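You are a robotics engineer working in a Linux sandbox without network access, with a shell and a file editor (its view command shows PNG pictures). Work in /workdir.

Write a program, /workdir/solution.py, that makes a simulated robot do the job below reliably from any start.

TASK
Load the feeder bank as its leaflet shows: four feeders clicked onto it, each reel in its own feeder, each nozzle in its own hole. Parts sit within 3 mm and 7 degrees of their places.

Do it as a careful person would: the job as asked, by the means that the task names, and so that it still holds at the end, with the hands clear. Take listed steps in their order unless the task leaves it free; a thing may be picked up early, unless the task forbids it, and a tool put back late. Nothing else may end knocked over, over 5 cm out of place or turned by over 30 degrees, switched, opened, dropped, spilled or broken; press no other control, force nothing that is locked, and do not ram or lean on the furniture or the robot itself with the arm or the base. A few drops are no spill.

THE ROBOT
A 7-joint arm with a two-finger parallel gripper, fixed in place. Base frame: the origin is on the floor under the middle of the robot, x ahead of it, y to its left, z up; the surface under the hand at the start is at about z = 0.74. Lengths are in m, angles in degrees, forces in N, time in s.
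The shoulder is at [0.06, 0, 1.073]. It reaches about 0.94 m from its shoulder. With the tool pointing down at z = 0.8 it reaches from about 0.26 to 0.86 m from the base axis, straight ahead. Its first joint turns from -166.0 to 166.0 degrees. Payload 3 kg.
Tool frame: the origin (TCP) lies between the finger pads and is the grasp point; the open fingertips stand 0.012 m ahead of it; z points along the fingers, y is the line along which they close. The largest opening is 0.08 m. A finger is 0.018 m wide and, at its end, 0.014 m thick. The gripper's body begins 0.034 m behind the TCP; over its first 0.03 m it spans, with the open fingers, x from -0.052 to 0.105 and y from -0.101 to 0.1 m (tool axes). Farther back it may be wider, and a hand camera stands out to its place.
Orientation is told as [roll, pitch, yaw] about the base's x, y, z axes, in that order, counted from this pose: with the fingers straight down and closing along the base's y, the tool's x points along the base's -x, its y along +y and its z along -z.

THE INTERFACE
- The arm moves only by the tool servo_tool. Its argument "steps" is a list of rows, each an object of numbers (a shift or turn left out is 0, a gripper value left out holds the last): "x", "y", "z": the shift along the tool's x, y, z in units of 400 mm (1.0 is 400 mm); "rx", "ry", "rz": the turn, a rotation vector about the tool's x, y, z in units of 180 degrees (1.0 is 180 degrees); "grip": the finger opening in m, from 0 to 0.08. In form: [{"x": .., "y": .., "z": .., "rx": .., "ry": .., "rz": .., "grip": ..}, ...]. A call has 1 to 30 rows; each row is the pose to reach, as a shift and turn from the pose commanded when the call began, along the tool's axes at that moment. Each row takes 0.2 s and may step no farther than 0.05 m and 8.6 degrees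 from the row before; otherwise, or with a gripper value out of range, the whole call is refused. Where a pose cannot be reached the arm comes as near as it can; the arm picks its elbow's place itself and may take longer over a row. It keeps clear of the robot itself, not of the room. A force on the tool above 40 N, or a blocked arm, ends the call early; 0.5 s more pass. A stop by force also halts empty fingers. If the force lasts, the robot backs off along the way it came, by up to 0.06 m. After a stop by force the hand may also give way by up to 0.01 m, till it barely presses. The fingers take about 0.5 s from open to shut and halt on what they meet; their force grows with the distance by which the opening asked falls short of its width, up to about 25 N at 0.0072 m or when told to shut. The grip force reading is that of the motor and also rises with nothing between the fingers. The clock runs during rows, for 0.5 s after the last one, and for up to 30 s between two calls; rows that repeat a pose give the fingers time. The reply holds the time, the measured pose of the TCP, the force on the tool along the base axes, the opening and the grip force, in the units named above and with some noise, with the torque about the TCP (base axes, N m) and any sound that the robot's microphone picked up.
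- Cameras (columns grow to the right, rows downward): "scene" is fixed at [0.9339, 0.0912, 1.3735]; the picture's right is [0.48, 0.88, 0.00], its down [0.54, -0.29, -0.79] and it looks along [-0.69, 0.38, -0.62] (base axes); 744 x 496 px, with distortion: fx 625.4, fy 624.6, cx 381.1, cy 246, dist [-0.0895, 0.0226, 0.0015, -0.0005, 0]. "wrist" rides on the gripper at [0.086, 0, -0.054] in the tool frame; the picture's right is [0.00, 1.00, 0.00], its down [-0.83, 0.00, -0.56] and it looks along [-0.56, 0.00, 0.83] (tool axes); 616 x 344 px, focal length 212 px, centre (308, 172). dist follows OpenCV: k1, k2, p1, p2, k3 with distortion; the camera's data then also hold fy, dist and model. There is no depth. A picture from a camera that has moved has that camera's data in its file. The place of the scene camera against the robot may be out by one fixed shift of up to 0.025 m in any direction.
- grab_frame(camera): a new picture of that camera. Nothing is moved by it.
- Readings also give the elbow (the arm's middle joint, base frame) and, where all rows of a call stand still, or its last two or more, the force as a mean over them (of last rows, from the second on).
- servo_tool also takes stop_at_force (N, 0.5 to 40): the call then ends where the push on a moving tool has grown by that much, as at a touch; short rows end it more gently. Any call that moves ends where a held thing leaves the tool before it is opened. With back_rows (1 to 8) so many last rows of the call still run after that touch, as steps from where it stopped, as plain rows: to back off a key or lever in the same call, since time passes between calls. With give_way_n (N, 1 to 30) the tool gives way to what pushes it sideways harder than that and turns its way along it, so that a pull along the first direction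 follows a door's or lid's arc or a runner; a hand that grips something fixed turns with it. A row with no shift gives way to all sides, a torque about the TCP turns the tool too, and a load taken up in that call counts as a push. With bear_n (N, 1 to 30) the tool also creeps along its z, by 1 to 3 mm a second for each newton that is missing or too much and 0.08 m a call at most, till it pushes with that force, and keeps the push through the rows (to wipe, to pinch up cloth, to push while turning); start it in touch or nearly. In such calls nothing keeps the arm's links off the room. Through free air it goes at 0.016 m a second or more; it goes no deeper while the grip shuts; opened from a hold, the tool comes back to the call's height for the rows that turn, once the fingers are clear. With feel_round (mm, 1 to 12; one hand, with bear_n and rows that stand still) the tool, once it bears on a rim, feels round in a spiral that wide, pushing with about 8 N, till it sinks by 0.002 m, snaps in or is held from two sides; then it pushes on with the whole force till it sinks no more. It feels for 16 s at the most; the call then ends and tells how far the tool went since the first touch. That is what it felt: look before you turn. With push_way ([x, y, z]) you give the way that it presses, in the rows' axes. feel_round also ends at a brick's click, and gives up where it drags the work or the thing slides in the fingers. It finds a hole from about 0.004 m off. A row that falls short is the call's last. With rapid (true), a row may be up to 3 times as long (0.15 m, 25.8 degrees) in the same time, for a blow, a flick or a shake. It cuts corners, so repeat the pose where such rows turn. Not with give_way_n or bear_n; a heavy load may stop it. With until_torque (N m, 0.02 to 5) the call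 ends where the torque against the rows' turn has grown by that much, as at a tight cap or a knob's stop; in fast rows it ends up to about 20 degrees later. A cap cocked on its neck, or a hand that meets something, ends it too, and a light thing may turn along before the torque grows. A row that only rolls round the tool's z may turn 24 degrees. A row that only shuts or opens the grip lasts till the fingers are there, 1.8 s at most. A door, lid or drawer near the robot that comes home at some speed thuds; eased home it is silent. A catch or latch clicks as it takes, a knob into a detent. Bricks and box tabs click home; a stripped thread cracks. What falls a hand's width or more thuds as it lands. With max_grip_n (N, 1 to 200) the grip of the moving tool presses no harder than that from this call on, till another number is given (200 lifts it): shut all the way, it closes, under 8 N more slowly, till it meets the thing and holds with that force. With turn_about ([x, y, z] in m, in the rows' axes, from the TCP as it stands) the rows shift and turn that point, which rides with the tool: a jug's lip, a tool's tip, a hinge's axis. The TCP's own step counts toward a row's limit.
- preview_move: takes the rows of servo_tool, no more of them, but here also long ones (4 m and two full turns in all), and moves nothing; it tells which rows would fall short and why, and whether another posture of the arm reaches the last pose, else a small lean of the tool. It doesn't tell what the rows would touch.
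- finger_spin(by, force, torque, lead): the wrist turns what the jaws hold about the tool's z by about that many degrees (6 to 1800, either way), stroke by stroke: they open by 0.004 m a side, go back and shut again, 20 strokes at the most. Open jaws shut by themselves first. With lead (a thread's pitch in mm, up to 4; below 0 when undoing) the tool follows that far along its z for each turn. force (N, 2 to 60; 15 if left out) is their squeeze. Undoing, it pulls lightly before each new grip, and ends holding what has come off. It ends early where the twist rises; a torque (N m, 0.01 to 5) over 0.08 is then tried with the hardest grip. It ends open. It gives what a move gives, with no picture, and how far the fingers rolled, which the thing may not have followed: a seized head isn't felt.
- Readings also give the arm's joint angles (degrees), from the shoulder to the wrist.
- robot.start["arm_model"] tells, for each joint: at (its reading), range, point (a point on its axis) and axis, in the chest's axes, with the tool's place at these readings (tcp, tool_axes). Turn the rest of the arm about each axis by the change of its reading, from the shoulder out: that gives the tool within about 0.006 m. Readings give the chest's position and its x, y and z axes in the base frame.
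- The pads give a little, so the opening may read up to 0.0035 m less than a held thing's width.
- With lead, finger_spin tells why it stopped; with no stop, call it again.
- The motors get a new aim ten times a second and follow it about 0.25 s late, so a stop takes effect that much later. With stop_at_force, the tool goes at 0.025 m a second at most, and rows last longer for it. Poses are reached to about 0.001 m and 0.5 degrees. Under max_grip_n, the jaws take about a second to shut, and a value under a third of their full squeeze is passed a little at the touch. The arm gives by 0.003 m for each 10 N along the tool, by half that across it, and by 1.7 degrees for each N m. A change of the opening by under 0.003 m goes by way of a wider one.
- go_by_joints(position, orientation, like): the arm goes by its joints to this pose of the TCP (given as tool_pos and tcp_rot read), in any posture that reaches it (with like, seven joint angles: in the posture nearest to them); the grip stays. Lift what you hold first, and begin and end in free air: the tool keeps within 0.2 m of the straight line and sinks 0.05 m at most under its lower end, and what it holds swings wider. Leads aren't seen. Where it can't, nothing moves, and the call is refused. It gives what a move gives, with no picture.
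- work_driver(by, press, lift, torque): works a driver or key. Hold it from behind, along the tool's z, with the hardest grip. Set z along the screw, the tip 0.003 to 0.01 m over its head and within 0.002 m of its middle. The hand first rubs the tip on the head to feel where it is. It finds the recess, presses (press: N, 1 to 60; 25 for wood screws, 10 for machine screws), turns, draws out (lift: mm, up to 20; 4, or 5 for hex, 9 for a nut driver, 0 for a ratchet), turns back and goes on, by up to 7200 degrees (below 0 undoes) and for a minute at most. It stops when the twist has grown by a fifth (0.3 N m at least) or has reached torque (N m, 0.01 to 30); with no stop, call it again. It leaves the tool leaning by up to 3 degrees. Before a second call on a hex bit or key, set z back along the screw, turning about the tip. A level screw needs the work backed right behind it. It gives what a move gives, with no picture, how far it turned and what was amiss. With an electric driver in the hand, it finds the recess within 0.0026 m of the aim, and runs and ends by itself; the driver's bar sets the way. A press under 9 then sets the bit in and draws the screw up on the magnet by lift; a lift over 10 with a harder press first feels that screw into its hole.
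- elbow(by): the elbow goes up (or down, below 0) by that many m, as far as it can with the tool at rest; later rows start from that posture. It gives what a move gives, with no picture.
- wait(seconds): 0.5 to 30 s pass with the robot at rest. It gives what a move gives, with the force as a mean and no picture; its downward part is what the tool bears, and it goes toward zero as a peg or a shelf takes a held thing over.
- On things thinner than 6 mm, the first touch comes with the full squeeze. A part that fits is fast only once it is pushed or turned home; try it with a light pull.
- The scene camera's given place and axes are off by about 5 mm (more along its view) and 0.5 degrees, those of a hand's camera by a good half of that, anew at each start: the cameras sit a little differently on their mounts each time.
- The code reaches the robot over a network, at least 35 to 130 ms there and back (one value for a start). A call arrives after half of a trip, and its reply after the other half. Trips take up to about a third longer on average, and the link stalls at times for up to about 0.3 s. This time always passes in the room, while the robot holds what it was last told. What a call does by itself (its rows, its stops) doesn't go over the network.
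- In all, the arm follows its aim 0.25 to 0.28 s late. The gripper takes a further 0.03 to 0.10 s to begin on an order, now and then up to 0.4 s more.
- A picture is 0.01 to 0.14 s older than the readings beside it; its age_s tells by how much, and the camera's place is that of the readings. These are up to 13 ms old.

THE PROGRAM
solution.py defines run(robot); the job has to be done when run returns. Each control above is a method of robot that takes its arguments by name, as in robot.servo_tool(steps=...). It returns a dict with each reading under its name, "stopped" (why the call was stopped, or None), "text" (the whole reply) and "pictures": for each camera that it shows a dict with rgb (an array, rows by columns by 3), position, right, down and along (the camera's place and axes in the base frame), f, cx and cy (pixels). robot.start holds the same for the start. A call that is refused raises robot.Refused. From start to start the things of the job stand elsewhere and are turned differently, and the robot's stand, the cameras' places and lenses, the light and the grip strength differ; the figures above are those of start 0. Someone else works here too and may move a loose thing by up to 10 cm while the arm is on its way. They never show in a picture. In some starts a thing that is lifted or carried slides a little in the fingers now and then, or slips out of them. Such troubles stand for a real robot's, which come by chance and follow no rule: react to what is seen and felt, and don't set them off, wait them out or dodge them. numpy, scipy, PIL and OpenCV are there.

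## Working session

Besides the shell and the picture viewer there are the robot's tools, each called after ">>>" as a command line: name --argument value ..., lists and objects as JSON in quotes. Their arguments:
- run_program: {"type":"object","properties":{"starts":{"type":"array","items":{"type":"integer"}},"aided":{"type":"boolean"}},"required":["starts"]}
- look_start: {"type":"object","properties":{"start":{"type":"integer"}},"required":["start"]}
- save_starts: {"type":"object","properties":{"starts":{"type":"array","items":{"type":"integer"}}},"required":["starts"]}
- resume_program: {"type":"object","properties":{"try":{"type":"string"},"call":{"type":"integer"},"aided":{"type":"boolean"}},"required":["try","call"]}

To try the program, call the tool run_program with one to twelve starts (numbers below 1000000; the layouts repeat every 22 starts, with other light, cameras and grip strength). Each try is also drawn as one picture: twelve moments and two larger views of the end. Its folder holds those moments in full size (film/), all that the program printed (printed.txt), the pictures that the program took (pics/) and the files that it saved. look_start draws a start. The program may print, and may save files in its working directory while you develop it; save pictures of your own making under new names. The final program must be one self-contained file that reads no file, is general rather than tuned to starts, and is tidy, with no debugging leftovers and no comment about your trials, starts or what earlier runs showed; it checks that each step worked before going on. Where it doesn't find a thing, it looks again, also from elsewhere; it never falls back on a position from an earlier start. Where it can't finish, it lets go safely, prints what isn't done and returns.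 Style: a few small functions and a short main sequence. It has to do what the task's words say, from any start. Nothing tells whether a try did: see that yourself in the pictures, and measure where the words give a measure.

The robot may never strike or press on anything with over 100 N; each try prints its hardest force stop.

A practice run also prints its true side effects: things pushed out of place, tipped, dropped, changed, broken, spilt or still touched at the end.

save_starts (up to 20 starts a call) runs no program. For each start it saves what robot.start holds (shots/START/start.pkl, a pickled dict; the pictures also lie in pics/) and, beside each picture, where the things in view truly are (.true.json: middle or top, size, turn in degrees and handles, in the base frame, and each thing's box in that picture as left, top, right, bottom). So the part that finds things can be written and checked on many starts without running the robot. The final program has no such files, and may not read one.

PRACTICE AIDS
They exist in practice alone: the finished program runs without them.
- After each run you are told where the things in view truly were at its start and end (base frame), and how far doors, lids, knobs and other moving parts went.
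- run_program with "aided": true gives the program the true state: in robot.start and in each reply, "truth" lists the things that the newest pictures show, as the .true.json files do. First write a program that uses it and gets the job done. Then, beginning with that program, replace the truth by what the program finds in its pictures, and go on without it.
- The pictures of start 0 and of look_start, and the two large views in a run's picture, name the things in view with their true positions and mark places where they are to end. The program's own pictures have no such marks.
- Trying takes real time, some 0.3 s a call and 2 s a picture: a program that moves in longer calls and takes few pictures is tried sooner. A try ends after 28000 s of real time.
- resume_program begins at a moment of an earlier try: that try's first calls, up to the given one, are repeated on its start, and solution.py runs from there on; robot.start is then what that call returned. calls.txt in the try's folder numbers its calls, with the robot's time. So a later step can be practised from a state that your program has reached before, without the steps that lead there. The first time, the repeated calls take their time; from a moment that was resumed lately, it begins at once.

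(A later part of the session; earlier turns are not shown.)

```bash
cd /workdir && wc -l dev/*.py && cat dev/arm.py
```

```text
   117 dev/arm.py
    33 dev/boxes.py
    60 dev/collect.py
     1 dev/d1.py
     1 dev/d2.py
     1 dev/d3.py
     2 dev/d4.py
     9 dev/e9.py
    32 dev/exp1.py
    23 dev/exp10.py
    32 dev/exp11.py
    26 dev/exp12.py
    38 dev/exp13.py
    21 dev/exp14.py
    24 dev/exp2.py
    14 dev/exp3.py
    55 dev/exp4.py
    25 dev/exp5.py
    35 dev/exp6.py
    18 dev/exp7.py
    22 dev/exp8.py
    23 dev/explib.py
    52 dev/geo.py
   279 dev/job.py
    60 dev/kin.py
   193 dev/plan.py
   206 dev/scene.py
   305 dev/see.py
   112 dev/shapes.py
     3 dev/state.py
   103 dev/trace.py
  1925 total


class Trouble(Exception):
    """A step did not work out."""


class Arm:
    """Moves the tool, and keeps track of what it holds and of how many feeders it has heard click in and not out."""

    GIVE = np.array([0.15, 0.15, 0.3]) * MM

    def __init__(self, robot):
        self.robot, self.chain, self.clicks = robot, Chain(robot.start), 0
        self.held = self.grasp = self.origin = None
        self.note(robot.start)

    def note(self, reply):
        self.pose = shift(*reply["tool_pos"])
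        self.pose[:3, :3] = Rotation.from_euler("xyz", reply["tcp_rot"], degrees=True).as_matrix()
        self.pose = self.pose @ DOWN
        self.opening, self.force = reply["gripper_width"], np.array(reply["force"])
        self.joints, self.stopped = np.array(reply["joint angles"]), reply["stopped"]
        heard = " ".join(re.findall("heard.*", reply["text"]))
        self.clicks += heard.count("snap") - heard.count("pop")
        if self.held:
            self.held.pose = self.pose @ inv(self.grasp.pose)
            if self.opening < 0.85 * self.grasp.width or "left the tool" in (self.stopped or ""):
                lost, self.held = self.held, None
                raise Trouble(f"the {lost.name} is not between the fingers")

    def bearing(self):
        """The hand's bearing, kept short of the mast that stands on the robot's base."""
        return np.clip(heading(self.pose[:3, 3]), -80, 80)

    def bulk(self):
        """The boxes that ride with the tool, in its frame."""
        return HAND + fingers(self.opening) + (self.held.boxes(inv(self.grasp.pose)) if self.held else [])

    def jump(self, goal, joints=None):
        """Goes to a pose by the joints, which lands more exactly than a straight line does."""
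        joints = self.chain.solve(goal, self.joints) if joints is None else joints
        if joints is None:
            raise Trouble("a pose is out of reach")
        with warnings.catch_warnings(action="ignore"):
            angles = Rotation.from_matrix((goal @ DOWN)[:3, :3]).as_euler("xyz", degrees=True)
        self.note(self.robot.go_by_joints(position=goal[:3, 3].tolist(), orientation=angles.tolist(),
                                          like=joints.tolist()))
        if self.stopped:
            raise Trouble("the arm was stopped on its way")

    def creep(self, goal, step=0.005):
        """Goes straight to a pose in short exact steps, and tells whether nothing was in the way."""
        way = (goal - self.pose)[:3, 3]
        for left in np.linspace(1, 0, int(np.linalg.norm(way) / step + 0.9) + 1)[1:]:
            try:
                self.jump(shift(*-way * left) @ goal)
            except self.robot.Refused:
                self.slide((goal - self.pose)[:3, 3] - way * left, stop_at_force=8)
            if self.stopped or np.linalg.norm(self.force) > 6:
                return False
        return True

    def slide(self, way, step=0.005, **options):
        """Shifts the tool smoothly along a way given in the base's axes, and tells whether it ran to its end."""
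        count = min(29, int(np.linalg.norm(way) / step)) + 1
        row = np.array(way) @ self.pose[:3, :3] / 0.4 / count
        self.note(self.robot.servo_tool(steps=[dict(zip("xyz", (row * k).tolist())) for k in range(1, count + 1)],
                                        **options))
        return not self.stopped

    def bear(self, force, depth):
        """Sinks slowly, by a given depth at most, until it pushes with a force."""
        self.slide([0, 0, -depth], 0.001, stop_at_force=force)

    def feel(self):
        """Feels round on a rim for the hole, and sinks into it."""
        self.note(self.robot.servo_tool(steps=[{}] * 10, bear_n=10, feel_round=4, push_way=(-self.pose[2, :3]).tolist()))

    def ease(self, load):
        """Takes all strain off the arm but a downward load (N)."""
        axes = self.pose[:3, :3]
        self.slide(axes @ (self.GIVE * ((self.force - [0, 0, load]) @ axes)))

    def grip(self, opening, force=60):
        self.note(self.robot.servo_tool(steps=[{"grip": float(min(opening, 0.08))}] * 2, max_grip_n=force))

    def raised(self, pose, height, near):
        """The pose lifted to a height, drawn in or out as far as the reach demands, and its joint angles."""
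        for inward in sorted(np.arange(-10, 8) / 50, key=abs):
            lifted = shift(*-inward * pose[:2, 3], max(height - pose[2, 3], 0)) @ pose
            joints = self.chain.solve(lifted, near)
            if joints is not None:
                return lifted, joints
        raise Trouble("the hand cannot be raised")

    def clears(self, start, end, obstacles):
        """Whether the swing between two postures keeps well clear of the obstacles."""
        riding = self.bulk()
        for joints in np.linspace(start, end, int(np.abs(end - start).max() / 2) + 2):
            pose = self.chain.forward(joints)[0]
            if gaps([pose @ part for part in riding] + [self.chain.forearm(joints)], obstacles).min() < 25:
                return False
        return True

    def travel(self, goal, obstacles):
        """Goes up as far as the obstacles demand, across, and down to a pose in free air."""
        posture = self.chain.solve(goal)
        for height in np.arange(0.84, 1.25, 0.03):
            (top, start), (over, end) = self.raised(self.pose, height, self.joints), self.raised(goal, height, posture)
            if self.clears(start, end, obstacles + [TABLE_TOP]):
                self.creep(top, 0.06)
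                for joints in np.linspace(start, end, int(np.abs(end - start).max() / 45) + 2)[1:]:
                    self.jump(self.chain.forward(joints)[0], joints)
                if self.creep(goal, 0.04):
                    return
                break
        raise Trouble("the way is blocked")
```

```bash
cd /workdir && cat dev/job.py | head -420
```

```text
def enter(arm, hand, way):
    """Creeps along a way in to a pose, and tries a little to either side where it meets something."""
    for side in (0, 1, -1, 2, -2):
        aim = hand @ shift(y=side * MM)
        arm.jump(shift(*-way) @ aim)
        if arm.creep(aim):
            return
        arm.creep(shift(*-way) @ aim, 0.04)
    raise Trouble("the way in is blocked")


def pick(scene, thing, grasp):
    arm = scene.arm
    opening = grasp.width + 2 * play(thing.pose @ grasp.pose, grasp.width, scene.obstacles(thing))
    arm.grip(opening)
    arm.travel(thing.pose @ grasp.pose @ shift(z=-BACK), scene.obstacles())
    thing.pose = scene.confirm(thing, scene.snap())
    hand = thing.pose @ grasp.pose
    enter(arm, hand, hand[:3, 2] * 0.03)
    arm.grip(0)
    hold = grasp.then or grasp
    if not 0.85 * hold.width < arm.opening < grasp.width + 3 * MM:
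        arm.grip(opening)
        raise Trouble(f"the fingers have not closed on the {thing.name}")
    arm.held, arm.grasp, arm.origin = thing, hold, thing.pose
    arm.slide([0, 0, 0.09 if hold is HANGING else 0.03])


def regard(arm, view):
    """Corrects the grasp if the view shows that a feeder, held by its sides, has slid in the fingers."""
    if arm.held.kind == "feeder" and arm.opening < 0.025:
        kept = fit(Thing("held feeder", arm.held.pose), [view], [], (0.6, 0.5, 0.6, 0.3, 0.6, 0.3), 3, frame=arm.pose)
        slid = [Thing("held feeder", arm.pose @ shift(x, 0, z) @ inv(arm.grasp.pose))
                for x in (0, -0.01, 0.01) for z in (0, 0.01)]
        scores = [fit(seen, [view], [], (6, 0.5, 6, 0.3, 8, 0.3), frame=arm.pose)
                  - 7 * np.linalg.norm((seen.pose - arm.held.pose)[:3, 3]) for seen in slid]
        if max(scores) > max(kept + 0.05, 0.52):
            arm.grasp = dataclasses.replace(arm.grasp, pose=inv(slid[np.argmax(scores)].pose) @ arm.pose)


def bring(scene, goal):
    """Carries the held thing over a goal, checks the grasp, and gives the view from there."""
    arm = scene.arm
    arm.travel(shift(z=HOVER) @ goal @ arm.grasp.pose, scene.obstacles(arm.held))
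    view = scene.snap()
    regard(arm, view)
    arm.jump(shift(z=HOVER) @ goal @ arm.grasp.pose)
    return view


def lower(arm, goal):
    """Lowers the held thing until it rests at the goal."""
    enter(arm, shift(z=0.012) @ goal @ arm.grasp.pose, np.array([0, 0, 0.012 - HOVER]))
    arm.bear(3, 0.022)


def insert(arm, goal):
    """Brings the held thing's pins or tip home in their holes, and feels for the holes where it misses them."""
    hand, clicks = goal @ arm.grasp.pose, arm.clicks
    force, slack = (8, 0.0035) if arm.held.kind == "feeder" else (3, 0.0065)

    def home():
        return arm.clicks > clicks or (arm.pose - hand)[2, 3] < slack

    for offset in (0, 4, -4):
        aim = shift(*np.cross(hand[:3, 1], [0, 0, offset * MM])) @ hand
        arm.creep(shift(z=0.02) @ aim, 0.015)
        if arm.creep(shift(z=0.004) @ aim, 0.004):
            arm.bear(force, 0.014)
        if not home():
            arm.feel()
            arm.bear(force, 0.014)
        if home():
            return
        arm.slide([0, 0, 0.012])
    raise Trouble(f"the {arm.held.name} does not go in")


def release(scene, load):
    """Opens the fingers while they still push down a little, and backs off."""
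    arm, thing = scene.arm, scene.arm.held
    arm.ease(load)
    arm.grip(0, 5)
    arm.held = None
    arm.grip(arm.grasp.width + 2 * max(play(arm.pose, arm.grasp.width, scene.obstacles(thing)), 1.6 * MM))
    arm.creep(arm.pose @ shift(z=-0.024), 0.008)
    arm.creep(arm.pose @ shift(z=0.024 - BACK), 0.04)


def put_down(scene, goal):
    thing = scene.arm.held
    bring(scene, goal)
    lower(scene.arm, goal)
    release(scene, 1)
    thing.pose = shift(*(thing.pose - goal)[:2, 3]) @ goal
    thing.pose = scene.confirm(thing, scene.snap())


def set_aside(scene, move):
    pick(scene, move.thing, move.grasp)
    put_down(scene, move.goal)


def prop_up(scene, move):
    """Lets an edge turn a fallen nozzle in the lightly shut fingers, far enough for the hand to stand it up."""
    arm, thing = scene.arm, move.thing
    pick(scene, thing, move.grasp)
    bring(scene, move.goal)
    arm.creep(shift(z=0.02) @ move.goal @ arm.grasp.pose, 0.015)
    arm.grip(0, 4)
    arm.creep(move.goal @ arm.grasp.pose, 0.004)
    arm.grip(0)
    arm.grasp = PROPPED
    arm.creep(shift(z=0.04) @ arm.pose @ shift(-0.01), 0.02)
    move = plan(scene, thing, stopovers(scene, thing, np.eye(4), []), grasps=[PROPPED])
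    if not move:
        raise Trouble(f"there is no room to stand the {thing.name} up")
    put_down(scene, move.goal)


def mount(scene, move):
    arm, thing = scene.arm, move.thing
    pick(scene, thing, move.grasp)
    scene.confirm(scene.bank, bring(scene, move.goal), 0.003)
    (lower if thing.kind == "reel" else insert)(arm, move.goal)
    release(scene, 5 if thing.kind == "feeder" else 1)
    thing.pose = move.goal
    scene.confirm(thing, scene.snap(), 0.004)


def push(scene, move):
    """Slides a part along with the shut fingers, and looks where it has ended up."""
    arm, thing, hand = scene.arm, move.thing, move.thing.pose @ move.grasp.pose
    arm.grip(0)
    arm.travel(hand @ shift(z=-BACK), scene.obstacles())
    if arm.creep(hand @ shift(z=-0.03), 0.03) and arm.creep(hand):
        arm.creep(move.goal @ move.grasp.pose)
        thing.pose = arm.pose @ inv(move.grasp.pose)
    arm.creep(arm.pose @ shift(z=-BACK), 0.02)
    let_go(scene)
    scene.survey()


def attempt(action, scene, move):
    """Carries out a move; a grasp that leads to trouble is less likely to be chosen again."""
    move.grasp.cost += 0.6
    scene.suspect, scene.fresh = move.thing, False
    action(scene, move)
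    move.grasp.cost -= 0.6
    scene.suspect = None


def seated(scene):
    """The parts that sit in their places, by the number of the place."""
    return {index: thing for index, (name, place) in enumerate(PLACES) for thing in scene.named(name)
            if np.linalg.norm((scene.bank.pose @ place - thing.pose)[:3, 3]) < 0.005}


def advance(scene, parts, place):
    """Mounts one of the parts, or else stands one up or moves it to free ground; tells whether any could be moved."""
    direct = [move for thing in parts if (move := plan(scene, thing, seats(scene, thing, place)))]
    if direct:
        attempt(mount, scene, min(direct, key=lambda move: move.cost))
        return True
    for thing in parts:
        if thing.kind == "nozzle" and thing.pose[2, 2] < 0.5 and (move := plan(scene, thing, ledges(scene), grasps=[FALLEN])):
            attempt(prop_up, scene, move)
            return True
        if move := detour(scene, thing, place):
            attempt(set_aside, scene, move)
            return True
    return False


def make_room(scene, thing):
    """Sets aside a loose part that keeps the hand from taking this one; tells whether there was any."""
    loose = [other for other in scene.things if other.name in dict(PLACES) and other not in [thing, *seated(scene).values()]]
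    near = {other: gap for other in loose if (gap := gaps(other.boxes(), thing.boxes(), 90).min()) < 90}
    if takeable(scene.arm.chain, thing, thing.pose, scene.obstacles(thing, *near)):
        for other in sorted(near, key=near.get):
            if move := detour(scene, other, dict(PLACES)[other.name]):
                attempt(set_aside, scene, move)
                return True
    return False


def dislodge(scene, fallen):
    """Pushes one of the fallen parts, the flattest first, to where it can be taken; tells whether any could be pushed."""
    for thing in sorted(fallen, key=lambda thing: -abs(thing.pose[2, 0])):
        if (thing.kind != "reel" or abs(thing.pose[2, 0]) > 0.95) and (move := shove(scene, thing)):
            attempt(push, scene, move)
            return True
    return False


def fill(scene, index):
    """Fills one place, with a fallen part rather than a standing one."""
    name, place = PLACES[index]
    for _ in range(6):
        loose = [thing for thing in scene.named(name) if thing not in seated(scene).values()]
        stowed = [thing for thing in loose if any(alike(thing.pose, slot, 0.008, 10) for slot in scene.slots(name))]
        fallen = [thing for thing in loose if thing not in stowed]
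        if not (advance(scene, fallen, place) or advance(scene, stowed, place)
                or any(make_room(scene, thing) for thing in loose) or scene.fresh and dislodge(scene, fallen)):
            break
        if index in seated(scene):
            return
    raise Trouble(f"no {name} can be taken to its place")


def secure(scene):
    """Once all feeders are on the bank, presses on them or their reels until all have been heard to click in."""
    arm, filled = scene.arm, [PLACES[index] for index in seated(scene)]
    parts = [Thing(name, scene.bank.pose @ place) for name, place in filled if "nozzle" not in name]
    for force, part in itertools.product((6, 12), parts):
        if arm.clicks < len(LANES) <= len(parts) and (move := plan(scene, part, [(0, part.pose)], grasps=PRESSES[part.kind])):
            hand = part.pose @ move.grasp.pose
            arm.grip(0)
            arm.travel(hand @ shift(z=-0.03), scene.obstacles())
            arm.creep(hand, 0.01)
            arm.bear(force, 0.015)
            arm.creep(hand @ shift(z=-0.04), 0.02)
    if arm.clicks < len(LANES) and len(parts) == 2 * len(LANES):
        print("A feeder was pressed home but not heard to click.")
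        arm.clicks = len(LANES)


def free_nozzles(scene):
    """Moves aside any nozzle that the loaded bank would make hard to get at."""
    later = copy.copy(scene)
    later.things = [thing for thing in scene.things if thing.kind not in ("feeder", "reel")]
    later.things += [Thing(name, scene.bank.pose @ place) for name, place in PLACES if "nozzle" not in name]
    for name, place in PLACES:
        for thing in scene.named(name) if "nozzle" in name else []:
            now = thing not in seated(scene).values() and plan(scene, thing, [(0, thing.pose)])
            if now and not plan(later, thing, [(0, thing.pose)], now.cost + 3) and (move := detour(scene, thing, place)):
                attempt(set_aside, scene, move)


def let_go(scene):
    """Puts back what is in the hand and backs away."""
    arm = scene.arm
    with contextlib.suppress(Trouble, arm.robot.Refused):
        if arm.held and effort(arm.chain, arm.origin, arm.grasp, scene.obstacles(arm.held)) < np.inf:
            arm.slide([0, 0, 0.02])
            bring(scene, arm.origin)
            lower(arm, arm.origin)
    with contextlib.suppress(Trouble, arm.robot.Refused):
        if arm.held:
            arm.slide([0, 0, -0.06], 0.002, stop_at_force=3)
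            release(scene, 1)
    arm.held = None
    with contextlib.suppress(Trouble, arm.robot.Refused):
        arm.slide([0, 0, 0.05])
        arm.travel(overhead(0.55, arm.bearing()), scene.obstacles() or [UNSEEN])


def run(robot):
    scene, troubles = Scene(Arm(robot)), Counter()
    while troubles.total() < 14 and max(troubles.values(), default=0) < 4:
        try:
            scene.survey()
            secure(scene)
            if len(seated(scene)) == len(PLACES):
                break
            free_nozzles(scene)
            for index in range(len(PLACES)):
                if index not in seated(scene):
                    fill(scene, index)
                    secure(scene)
            troubles["a part does not stay in place"] += 1
        except (Trouble, robot.Refused) as trouble:
            print(f"Looking again: {trouble}.")
            troubles[str(trouble), len(seated(scene))] += 1
            let_go(scene)
    undone = [name for index, (name, _) in enumerate(PLACES) if index not in seated(scene)]
    print("Not in place: " + ", ".join(undone) + "." if undone else "The bank is loaded.")
```

```bash
cd /workdir && cat dev/geo.py dev/kin.py dev/scene.py dev/exp14.py
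```

```text
import contextlib
import copy
import dataclasses
import itertools
import re
import warnings
from collections import Counter, namedtuple

import cv2
import numpy as np
from scipy import ndimage
from scipy.spatial.transform import Rotation

MM = 0.001
TABLE = 0.74


def shift(x=0.0, y=0.0, z=0.0):
    pose = np.eye(4)
    pose[:3, 3] = x, y, z
    return pose


def turn(x=0.0, y=0.0, z=0.0):
    """The turn by a rotation vector in degrees."""
    pose = np.eye(4)
    pose[:3, :3] = cv2.Rodrigues(np.radians([float(x), float(y), float(z)]))[0]
    return pose


def inv(pose):
    return np.linalg.inv(pose)


def apply(pose, points):
    return np.asarray(points) @ pose[:3, :3].T + pose[:3, 3]


def rotvec(pose):
    return np.degrees(cv2.Rodrigues(pose[:3, :3])[0][:, 0])


def heading(vector):
    return np.degrees(np.arctan2(vector[1], vector[0]))


def level(pose, rest):
    """The pose set flat on the table, resting in a given way."""
    return shift(*pose[:2, 3], TABLE) @ turn(z=heading(pose[:3, 0])) @ rest


DOWN = turn(y=180)


class Chain:
    """The arm's kinematics, from the model that the robot gives."""

    def __init__(self, start):
        model = start["arm_model"]
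        chest = shift(*start["chest position"])
        chest[:3, :3] = np.transpose(start["chest axes"])
        self.zero = np.array(model["at"])
        self.low, self.high = np.transpose(model["range"]) + [[3], [-3]]
        self.points = np.c_[apply(chest, model["point"]), np.ones(7)]
        self.axes = np.array(model["axis"]) @ chest[:3, :3].T
        self.axes /= np.linalg.norm(self.axes, axis=1, keepdims=True)
        self.twists = np.zeros((7, 4, 4))
        self.twists[:, :3, :3] = np.cross(np.eye(3), self.axes[:, None])
        self.twists[:, :3, 3] = np.cross(self.points[:, :3], self.axes)
        self.tool = chest @ shift(*model["tcp"])
        self.tool[:3, :3] = Rotation.from_matrix(chest[:3, :3] @ np.transpose(model["tool_axes"])).as_matrix()

    def forward(self, joints):
        """The tool's pose, and a point on each joint's axis and that axis."""
        angles = np.radians(joints - self.zero)[:, None, None]
        steps = np.eye(4) + np.sin(angles) * self.twists + (1 - np.cos(angles)) * self.twists @ self.twists
        links = np.array(list(itertools.accumulate(steps, np.matmul)))[:, :3]
        return (np.r_[links[-1], [[0, 0, 0, 1]]] @ self.tool, (links @ self.points[..., None])[..., 0],
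                (links[..., :3] @ self.axes[..., None])[..., 0])

    def solve(self, goal, near=None):
        """Joint angles for a tool pose, elbow up or close to `near`; None if out of reach."""
        bearing = heading(goal[:3, 3] - self.points[0, :3])
        roll = bearing - heading(goal[:3, 1]) + 90
        middle = (self.low[6] + self.high[6]) / 2
        joints = np.array([bearing, 20, 0, 115, 0, 50, (roll - middle + 180) % 360 - 180 + middle] if near is None else near)
        for _ in range(40):
            joints = np.clip(joints, self.low, self.high)
            pose, points, axes = self.forward(joints)
            error = np.r_[(goal - pose)[:3, 3] / MM, 3 * rotvec(goal @ inv(pose))]
            if np.abs(error).max() < 0.05:
                return joints
            ease = np.array([.3, 1, .2, 1, .4, 1, 1]) * np.clip(self.slack(joints) / 15, 0.1, 1)
            slope = np.r_[np.radians(np.cross(axes, pose[:3, 3] - points)).T / MM, 3 * axes.T] * ease
            step = ease * (slope.T @ np.linalg.solve(slope @ slope.T + 0.01 * np.eye(6), error))
            joints = joints + step / max(1, np.abs(step).max() / 25)
        return None

    def slack(self, joints):
        return np.minimum(joints - self.low, self.high - joints)

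    def forearm(self, joints):
        elbow, wrist = self.forward(joints)[1][[3, 5]]
        frame = shift(*elbow)
        frame[:3, :3] = np.linalg.svd([wrist - elbow])[2].T
        length = (wrist - elbow) @ frame[:3, 0] / MM
        return frame @ box((0, length + 60 * np.sign(length)), (-70, 70), (-70, 70))

    def strain(self, joints):
        """Grows as the joints near their limits and the elbow straightens."""
        tight = np.maximum(1 - self.slack(joints) / 15, 0).sum()
        return tight + 2 * tight ** 2 + max(0, 55 - joints[3]) / 10 + abs(joints[2]) / 90


STOCK = {"bank": 1, "leaflet": 1, "feeder stand": 1, "reel stand": 1, **Counter(name for name, _ in PLACES)}
SURE = {"bank": 0.45, "leaflet": 0.46, "stand": 0.44, "feeder": 0.38, "reel": 0.42, "nozzle": 0.42}
SLOTS = {"feeder": ("feeder stand", shift()), "reel": ("reel stand", shift(y=0.031, z=0.03))}
RING = [(0.52, -25, 0), (0.52, 0, 0), (0.52, 25, 0), (0.74, 18, 180), (0.74, 0, 180), (0.74, -18, 180)]
MOUNT = (5, 5, 8, 0.5, 0.5, 0.5)
UNSEEN = shift(z=TABLE) @ box((-1500, 1500), (-1500, 1500), (0, 280))


def overhead(radius, bearing, yaw=0):
    return turn(z=bearing) @ shift(radius, 0, TABLE + 0.33) @ turn(z=yaw) @ DOWN


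def sure(thing):
    """The share of its outline that has to show for a thing to count as found."""
    return 0.52 if on_its_side(thing.shape, thing.pose) or on_end(thing.shape, thing.pose) else SURE[thing.kind]


def settled(thing):
    """The thing's pose; a feeder that is nearly flat on the table is taken to be exactly so."""
    flats = [level(thing.pose @ inv(rest), rest) for rest in thing.shape.rests if thing.kind == "feeder"]
    return next((flat for flat in flats if alike(flat, thing.pose, 0.003, 4)), thing.pose)


class Scene:
    """The things on the table, as the hand's camera has shown them."""

    def __init__(self, arm):
        self.arm, self.things, self.clutter, self.views = arm, [], [], []
        self.bank = self.bench = self.map = self.mat = self.suspect = None
        self.calibrated = self.fresh = False
        picture = arm.robot.start["pictures"]["wrist"]
        camera = shift(*picture["position"])
        camera[:3, :3] = np.transpose([picture[axis] for axis in ("right", "down", "along")])
        self.mount = inv(arm.pose) @ camera

    def named(self, name):
        return [thing for thing in self.things if thing.name == name]

    def bulk(self, *but):
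        return [part for thing in self.things if thing not in but for part in thing.boxes()]

    def obstacles(self, *but):
        return self.bulk(*but) + self.clutter

    def cores(self):
        return [thing.boxes()[0] for thing in self.things] + [card.boxes()[1] for card in self.named("leaflet")] + [TABLE_TOP]

    def snap(self):
        picture = self.arm.robot.grab_frame(camera="wrist")["pictures"]["wrist"]
        if self.mat is None:
            self.mat = mat_colour(picture["rgb"])
        return View(picture, self.arm.pose, self.arm.opening, self.mount, MAT * 150 if self.mat is None else self.mat)

    def look_from(self, poses, obstacles):
        """Views from those of the poses that the hand can get to."""
        for pose in poses:
            if self.arm.chain.solve(pose) is not None and gaps([pose @ part for part in HAND], obstacles).min() > 30:
                with contextlib.suppress(self.arm.robot.Refused):
                    self.arm.travel(pose, obstacles)
                    yield self.snap()

    def look_closely(self, point):
        """Views of a point from close by and from several sides."""
        poses = [shift(*point) @ turn(z=heading(point) + yaw) @ turn(y=pitch) @ DOWN @ shift(z=-0.18)
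                 for yaw, pitch in ((180, 0), (90, 30), (-90, 30), (0, 30))]
        return self.look_from(poses, self.obstacles() + [shift(z=-0.13 if self.named("leaflet") else 0) @ UNSEEN])

    def sweep(self):
        """Looks along the table, outward from the hand's bearing, until the bank shows."""
        bearing, shape = self.arm.bearing(), SHAPES["bank"]
        poses = [overhead(radius, bearing + offset) for radius in (0.58, 0.74) for offset in (0, -35, 35, -70, 70)]
        for view in self.look_from(poses, [UNSEEN]):
            for guess in Map([view], self.arm.pose[:2, 3], 0.33).guesses(shape, shape.rests[0], 3, [TABLE_TOP]):
                bank = Thing("bank", guess)
                if fit(bank, [view], [], (20, 20, 10, 0.5, 0.5, 15)) > sure(bank):
                    return Thing("bank", level(bank.pose, shape.rests[0]))
        raise Trouble("the bank is not to be seen")

    def chart(self):
        self.bench = Bench(self.views, self.bank.pose[:2, 3])
        self.map = Map(self.views, self.bank.pose[:2, 3], 0.5, self.bench)

    def calibrate(self):
        """Works out how the camera sits on the hand: from the bank seen from afar, then from close by."""
        fit(self.bank, self.views, [], FLAT, 10, MOUNT)
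        self.find("leaflet", [])
        self.views += itertools.islice(self.look_closely(self.bank.pose[:3, 3]), 3)
        for reach in (6, 3):
            self.calibrated = fit(self.bank, self.views, [], FLAT, reach, MOUNT) > 0.6
        if not self.calibrated:
            self.bank, self.things = None, []
            raise Trouble("the views of the bank do not agree")
        self.mount = inv(self.views[0].hand) @ self.views[0].pose
        self.chart()

    def slots(self, name):
        """The poses in which the bank and the stands would hold a part."""
        poses = [self.bank.pose @ place for part, place in PLACES if part == name]
        stand, place = SLOTS.get(name.split()[-1], (None, None))
        return poses + [holder.pose @ turn(z=yaw) @ shift(x * MM) @ place
                        for holder in self.named(stand) for yaw in (0, 180) for x in (-51, -17, 17, 51)]

    def leanings(self, name, suspect):
        """The poses of a part that leans over in or beside a free slot near the site of a mishap."""
        core = SHAPES[name].boxes[0]
        poses = [slot @ shift(x, 0, core[2, 3]) @ turn(y=roll * side) @ shift(z=-core[2, 3])
                 for slot in self.slots(name) if np.linalg.norm((slot - suspect.pose)[:2, 3]) < 0.15
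                 for x, roll, side in itertools.product((-0.011, 0, 0.011), (15, 35, 55), SIDES)]
        return [pose for pose in poses if gaps([pose @ core], self.cores())[0] > -8]

    def accept(self, name, poses, spread, stale, doubt=1.0):
        """Takes in the best of these poses that the views bear out."""
        candidates = [Thing(name, pose) for pose in poses if name in self.missing()]
        for thing in candidates:
            fit(thing, self.views, self.bulk() + stale, spread)
        for thing in sorted(candidates, key=lambda thing: -thing.support / sure(thing)):
            shown = thing.support > doubt * sure(thing) and thing.in_view > 20 * len(thing.shape.marks)
            sunk = thing.kind == "reel" and gaps(thing.boxes(), [TABLE_TOP]).min() < -5
            apart = gaps(thing.boxes()[:1], self.cores())[0] > (-8 if thing.kind == "stand" else -4)
            foreign = any(np.linalg.norm(column[:2, 3] - thing.middle()[:2]) < 0.015 for column in self.clutter)
            if shown and apart and not sunk and not foreign and name in self.missing():
                thing.pose = settled(thing)
                self.things.append(thing)

    def find(self, name, before, thorough=True):
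        """Looks for the things of one name: in the slots and where they were; if thorough, on all level ground too."""
        shape, part = SHAPES[name], name in dict(PLACES)
        spread, former = FREE if part else FLAT, [thing.pose for thing in before if thing.name == name]
        stale = [bulk for thing in before if thing.name != name and not self.named(thing.name) for bulk in thing.boxes()]
        self.accept(name, self.slots(name), FLAT, stale, 0.8)
        if name.endswith("nozzle") and any(np.linalg.norm((self.slots(name)[0] - pose)[:3, 3]) < 0.003 for pose in former):
            self.accept(name, self.slots(name), SNUG, stale, 0.42)
        self.accept(name, former, spread, stale, 1.0 if name.endswith("stand") else 1.25)
        for height in (0, 0.022, 0.013, 0.066) if part else (0,):
            if thorough and name in self.missing():
                others = self.cores() + self.clutter
                guesses = [self.map.guesses(shape, shift(z=height) @ rest, 6, others) for rest in shape.rests]
                self.accept(name, sum(guesses, former), spread, stale)
        if thorough:
            self.accept(name, former, spread, stale, 0.8)

    def search(self, suspect):
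        """Looks closely round the site of a mishap, where parts may now lie in any pose."""
        site = suspect.pose[:2, 3] * min(1, 0.75 / np.hypot(*suspect.pose[:2, 3]))
        self.views += self.look_closely([*site, TABLE + 0.025])
        trust = {thing: fit(thing, self.views, self.bulk(thing), FLAT, 3) / sure(thing) for thing in self.named(suspect.name)}
        doubtful = sorted(trust, key=trust.get)[:1]
        self.things = [thing for thing in self.things if thing not in doubtful]
        for name in CUES:
            if name in self.missing():
                area = Map(self.views, suspect.pose[:2, 3], 0.18, self.bench)
                poses = Hunt(name, self.views, self.cores()).guesses(area, self.obstacles())
                poses += [thing.pose for thing in doubtful if thing.name == name]
                leaning = self.leanings(name, suspect)
                for guesses, doubt in ((poses, 1.15), (leaning, 1.05), (poses, 0.85), (leaning, 0.9)):
                    self.accept(name, guesses, FREE, [], doubt)

    def missing(self):
        return [name for name, count in STOCK.items() if len(self.named(name)) < count]

    def survey(self):
        """Finds all things afresh, and looks again from elsewhere while any is missing."""
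        self.arm.grip(0.08)
        self.bank, self.fresh = self.bank or self.sweep(), True
        before, self.things, self.views = self.things or [self.bank], [], []
        for twist in (0, 70, -70):
            poses = [overhead(radius, heading(self.bank.middle()) + offset, yaw + twist) for radius, offset, yaw in RING]
            self.views += self.look_from(poses, [UNSEEN])
            self.chart()
            if not self.calibrated:
                self.calibrate()
            for thorough, name in itertools.product((False, True), self.missing()):
                self.find(name, before, thorough)
                self.bank = (self.named("bank") or [self.bank])[0]
            if self.suspect and twist == 0:
                self.search(self.suspect)
            if not self.missing():
                self.clutter = self.clutter if self.suspect else self.bench.clutter(self.bulk())
                return

    def confirm(self, thing, view, slack=0.005):
        """Fits a thing anew in a close view, which has to show it about where it was thought to be."""
        seen = Thing(thing.name, thing.pose)
        fit(seen, [view], self.bulk(thing), (3, 3, 0.3, 0.1, 0.1, 3), 5)
        if seen.in_view < 12:
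            return thing.pose
        if seen.support < 0.65 * sure(thing) or np.linalg.norm(seen.middle() - thing.middle()) > slack:
            raise Trouble(f"the {thing.name} is not where it should be")
        return seen.pose

    def free_spots(self, thing):
        """The roomiest points on the mat within easy reach, each with a cost."""
        mat = (self.map.window("mat", 0, 0, 0) > 0.5).astype("u1")
        room = cv2.distanceTransform(mat, cv2.DIST_L2, 5) * Map.CELL / MM
        cells = np.argwhere(room[::10, ::10] > 25) * 10
        points = self.map.corner + np.c_[cells, 0 * cells[:, 0]] * Map.CELL
        apart = gaps([shift(*point) @ box((-1, 1), (-1, 1), (0, 150)) for point in points], self.obstacles(thing), 200)
        costs = 60 / np.clip(np.minimum(apart, room[tuple(cells.T)]), 1, 120) + 60 / np.clip(apart, 1, 200)
        costs += 30 * (np.hypot(*points.T[:2]) - 0.58) ** 2
        spots = []
        for k in np.argsort(costs):
            if all(np.linalg.norm(points[k] - other) > 0.05 for _, other in spots):
                spots.append((costs[k], points[k]))
        return spots[:8]
def experiment(robot):
    arm = Arm(robot); print(arm.joints, np.round(arm.pose[:3, 3], 3)); home = arm.pose; q0 = arm.joints
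    def go(tag, P, like=None):
        k = dict(position=P[:3, 3].tolist(), orientation=Rotation.from_matrix((P @ DOWN)[:3, :3]).as_euler("xyz", degrees=True).tolist())
        if like is not None: k["like"] = list(map(float, like))
        try: arm.note(robot.go_by_joints(**k)); print(tag, "ok", arm.joints); return True
        except robot.Refused as e: print(tag, "refused"); return False
    def glide(goal):
        move = inv(arm.pose) @ goal; row = np.r_[move[:3, 3] / 0.4, rotvec(move) / 180]; n = 12
        g = robot.servo_tool(steps=[dict(zip(("x", "y", "z", "rx", "ry", "rz"), (row * k / n).tolist())) for k in range(1, n + 1)]); arm.note(g)
        print(" glided", arm.joints, np.round(arm.pose[:3, 3], 3), g["elbow"], arm.stopped)
    goal = overhead(.58, heading(arm.pose[:3, 3])); end = arm.chain.solve(goal)
    for k in range(3):
        q = (arm.joints + end) / 2
        if go("half", arm.chain.forward(q)[0], q): break
        glide(arm.chain.forward(q)[0])
    if not go("end", goal, end):
        g = robot.elbow(by=0.2); arm.note(g); print("elbow", arm.joints, g["elbow"]); go("end", goal, end)
    for share in (.5, .7, .8, .9, .95, 1):
        q = end + share * (q0 - end); go(f"back {share}", arm.chain.forward(q)[0], q)
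    go("end", goal, end); arm.travel(turn(z=60) @ shift(.6, 0, 1.25) @ turn(y=80) @ turn(z=180) @ DOWN, [UNSEEN]); robot.grab_frame(camera="wrist")
```

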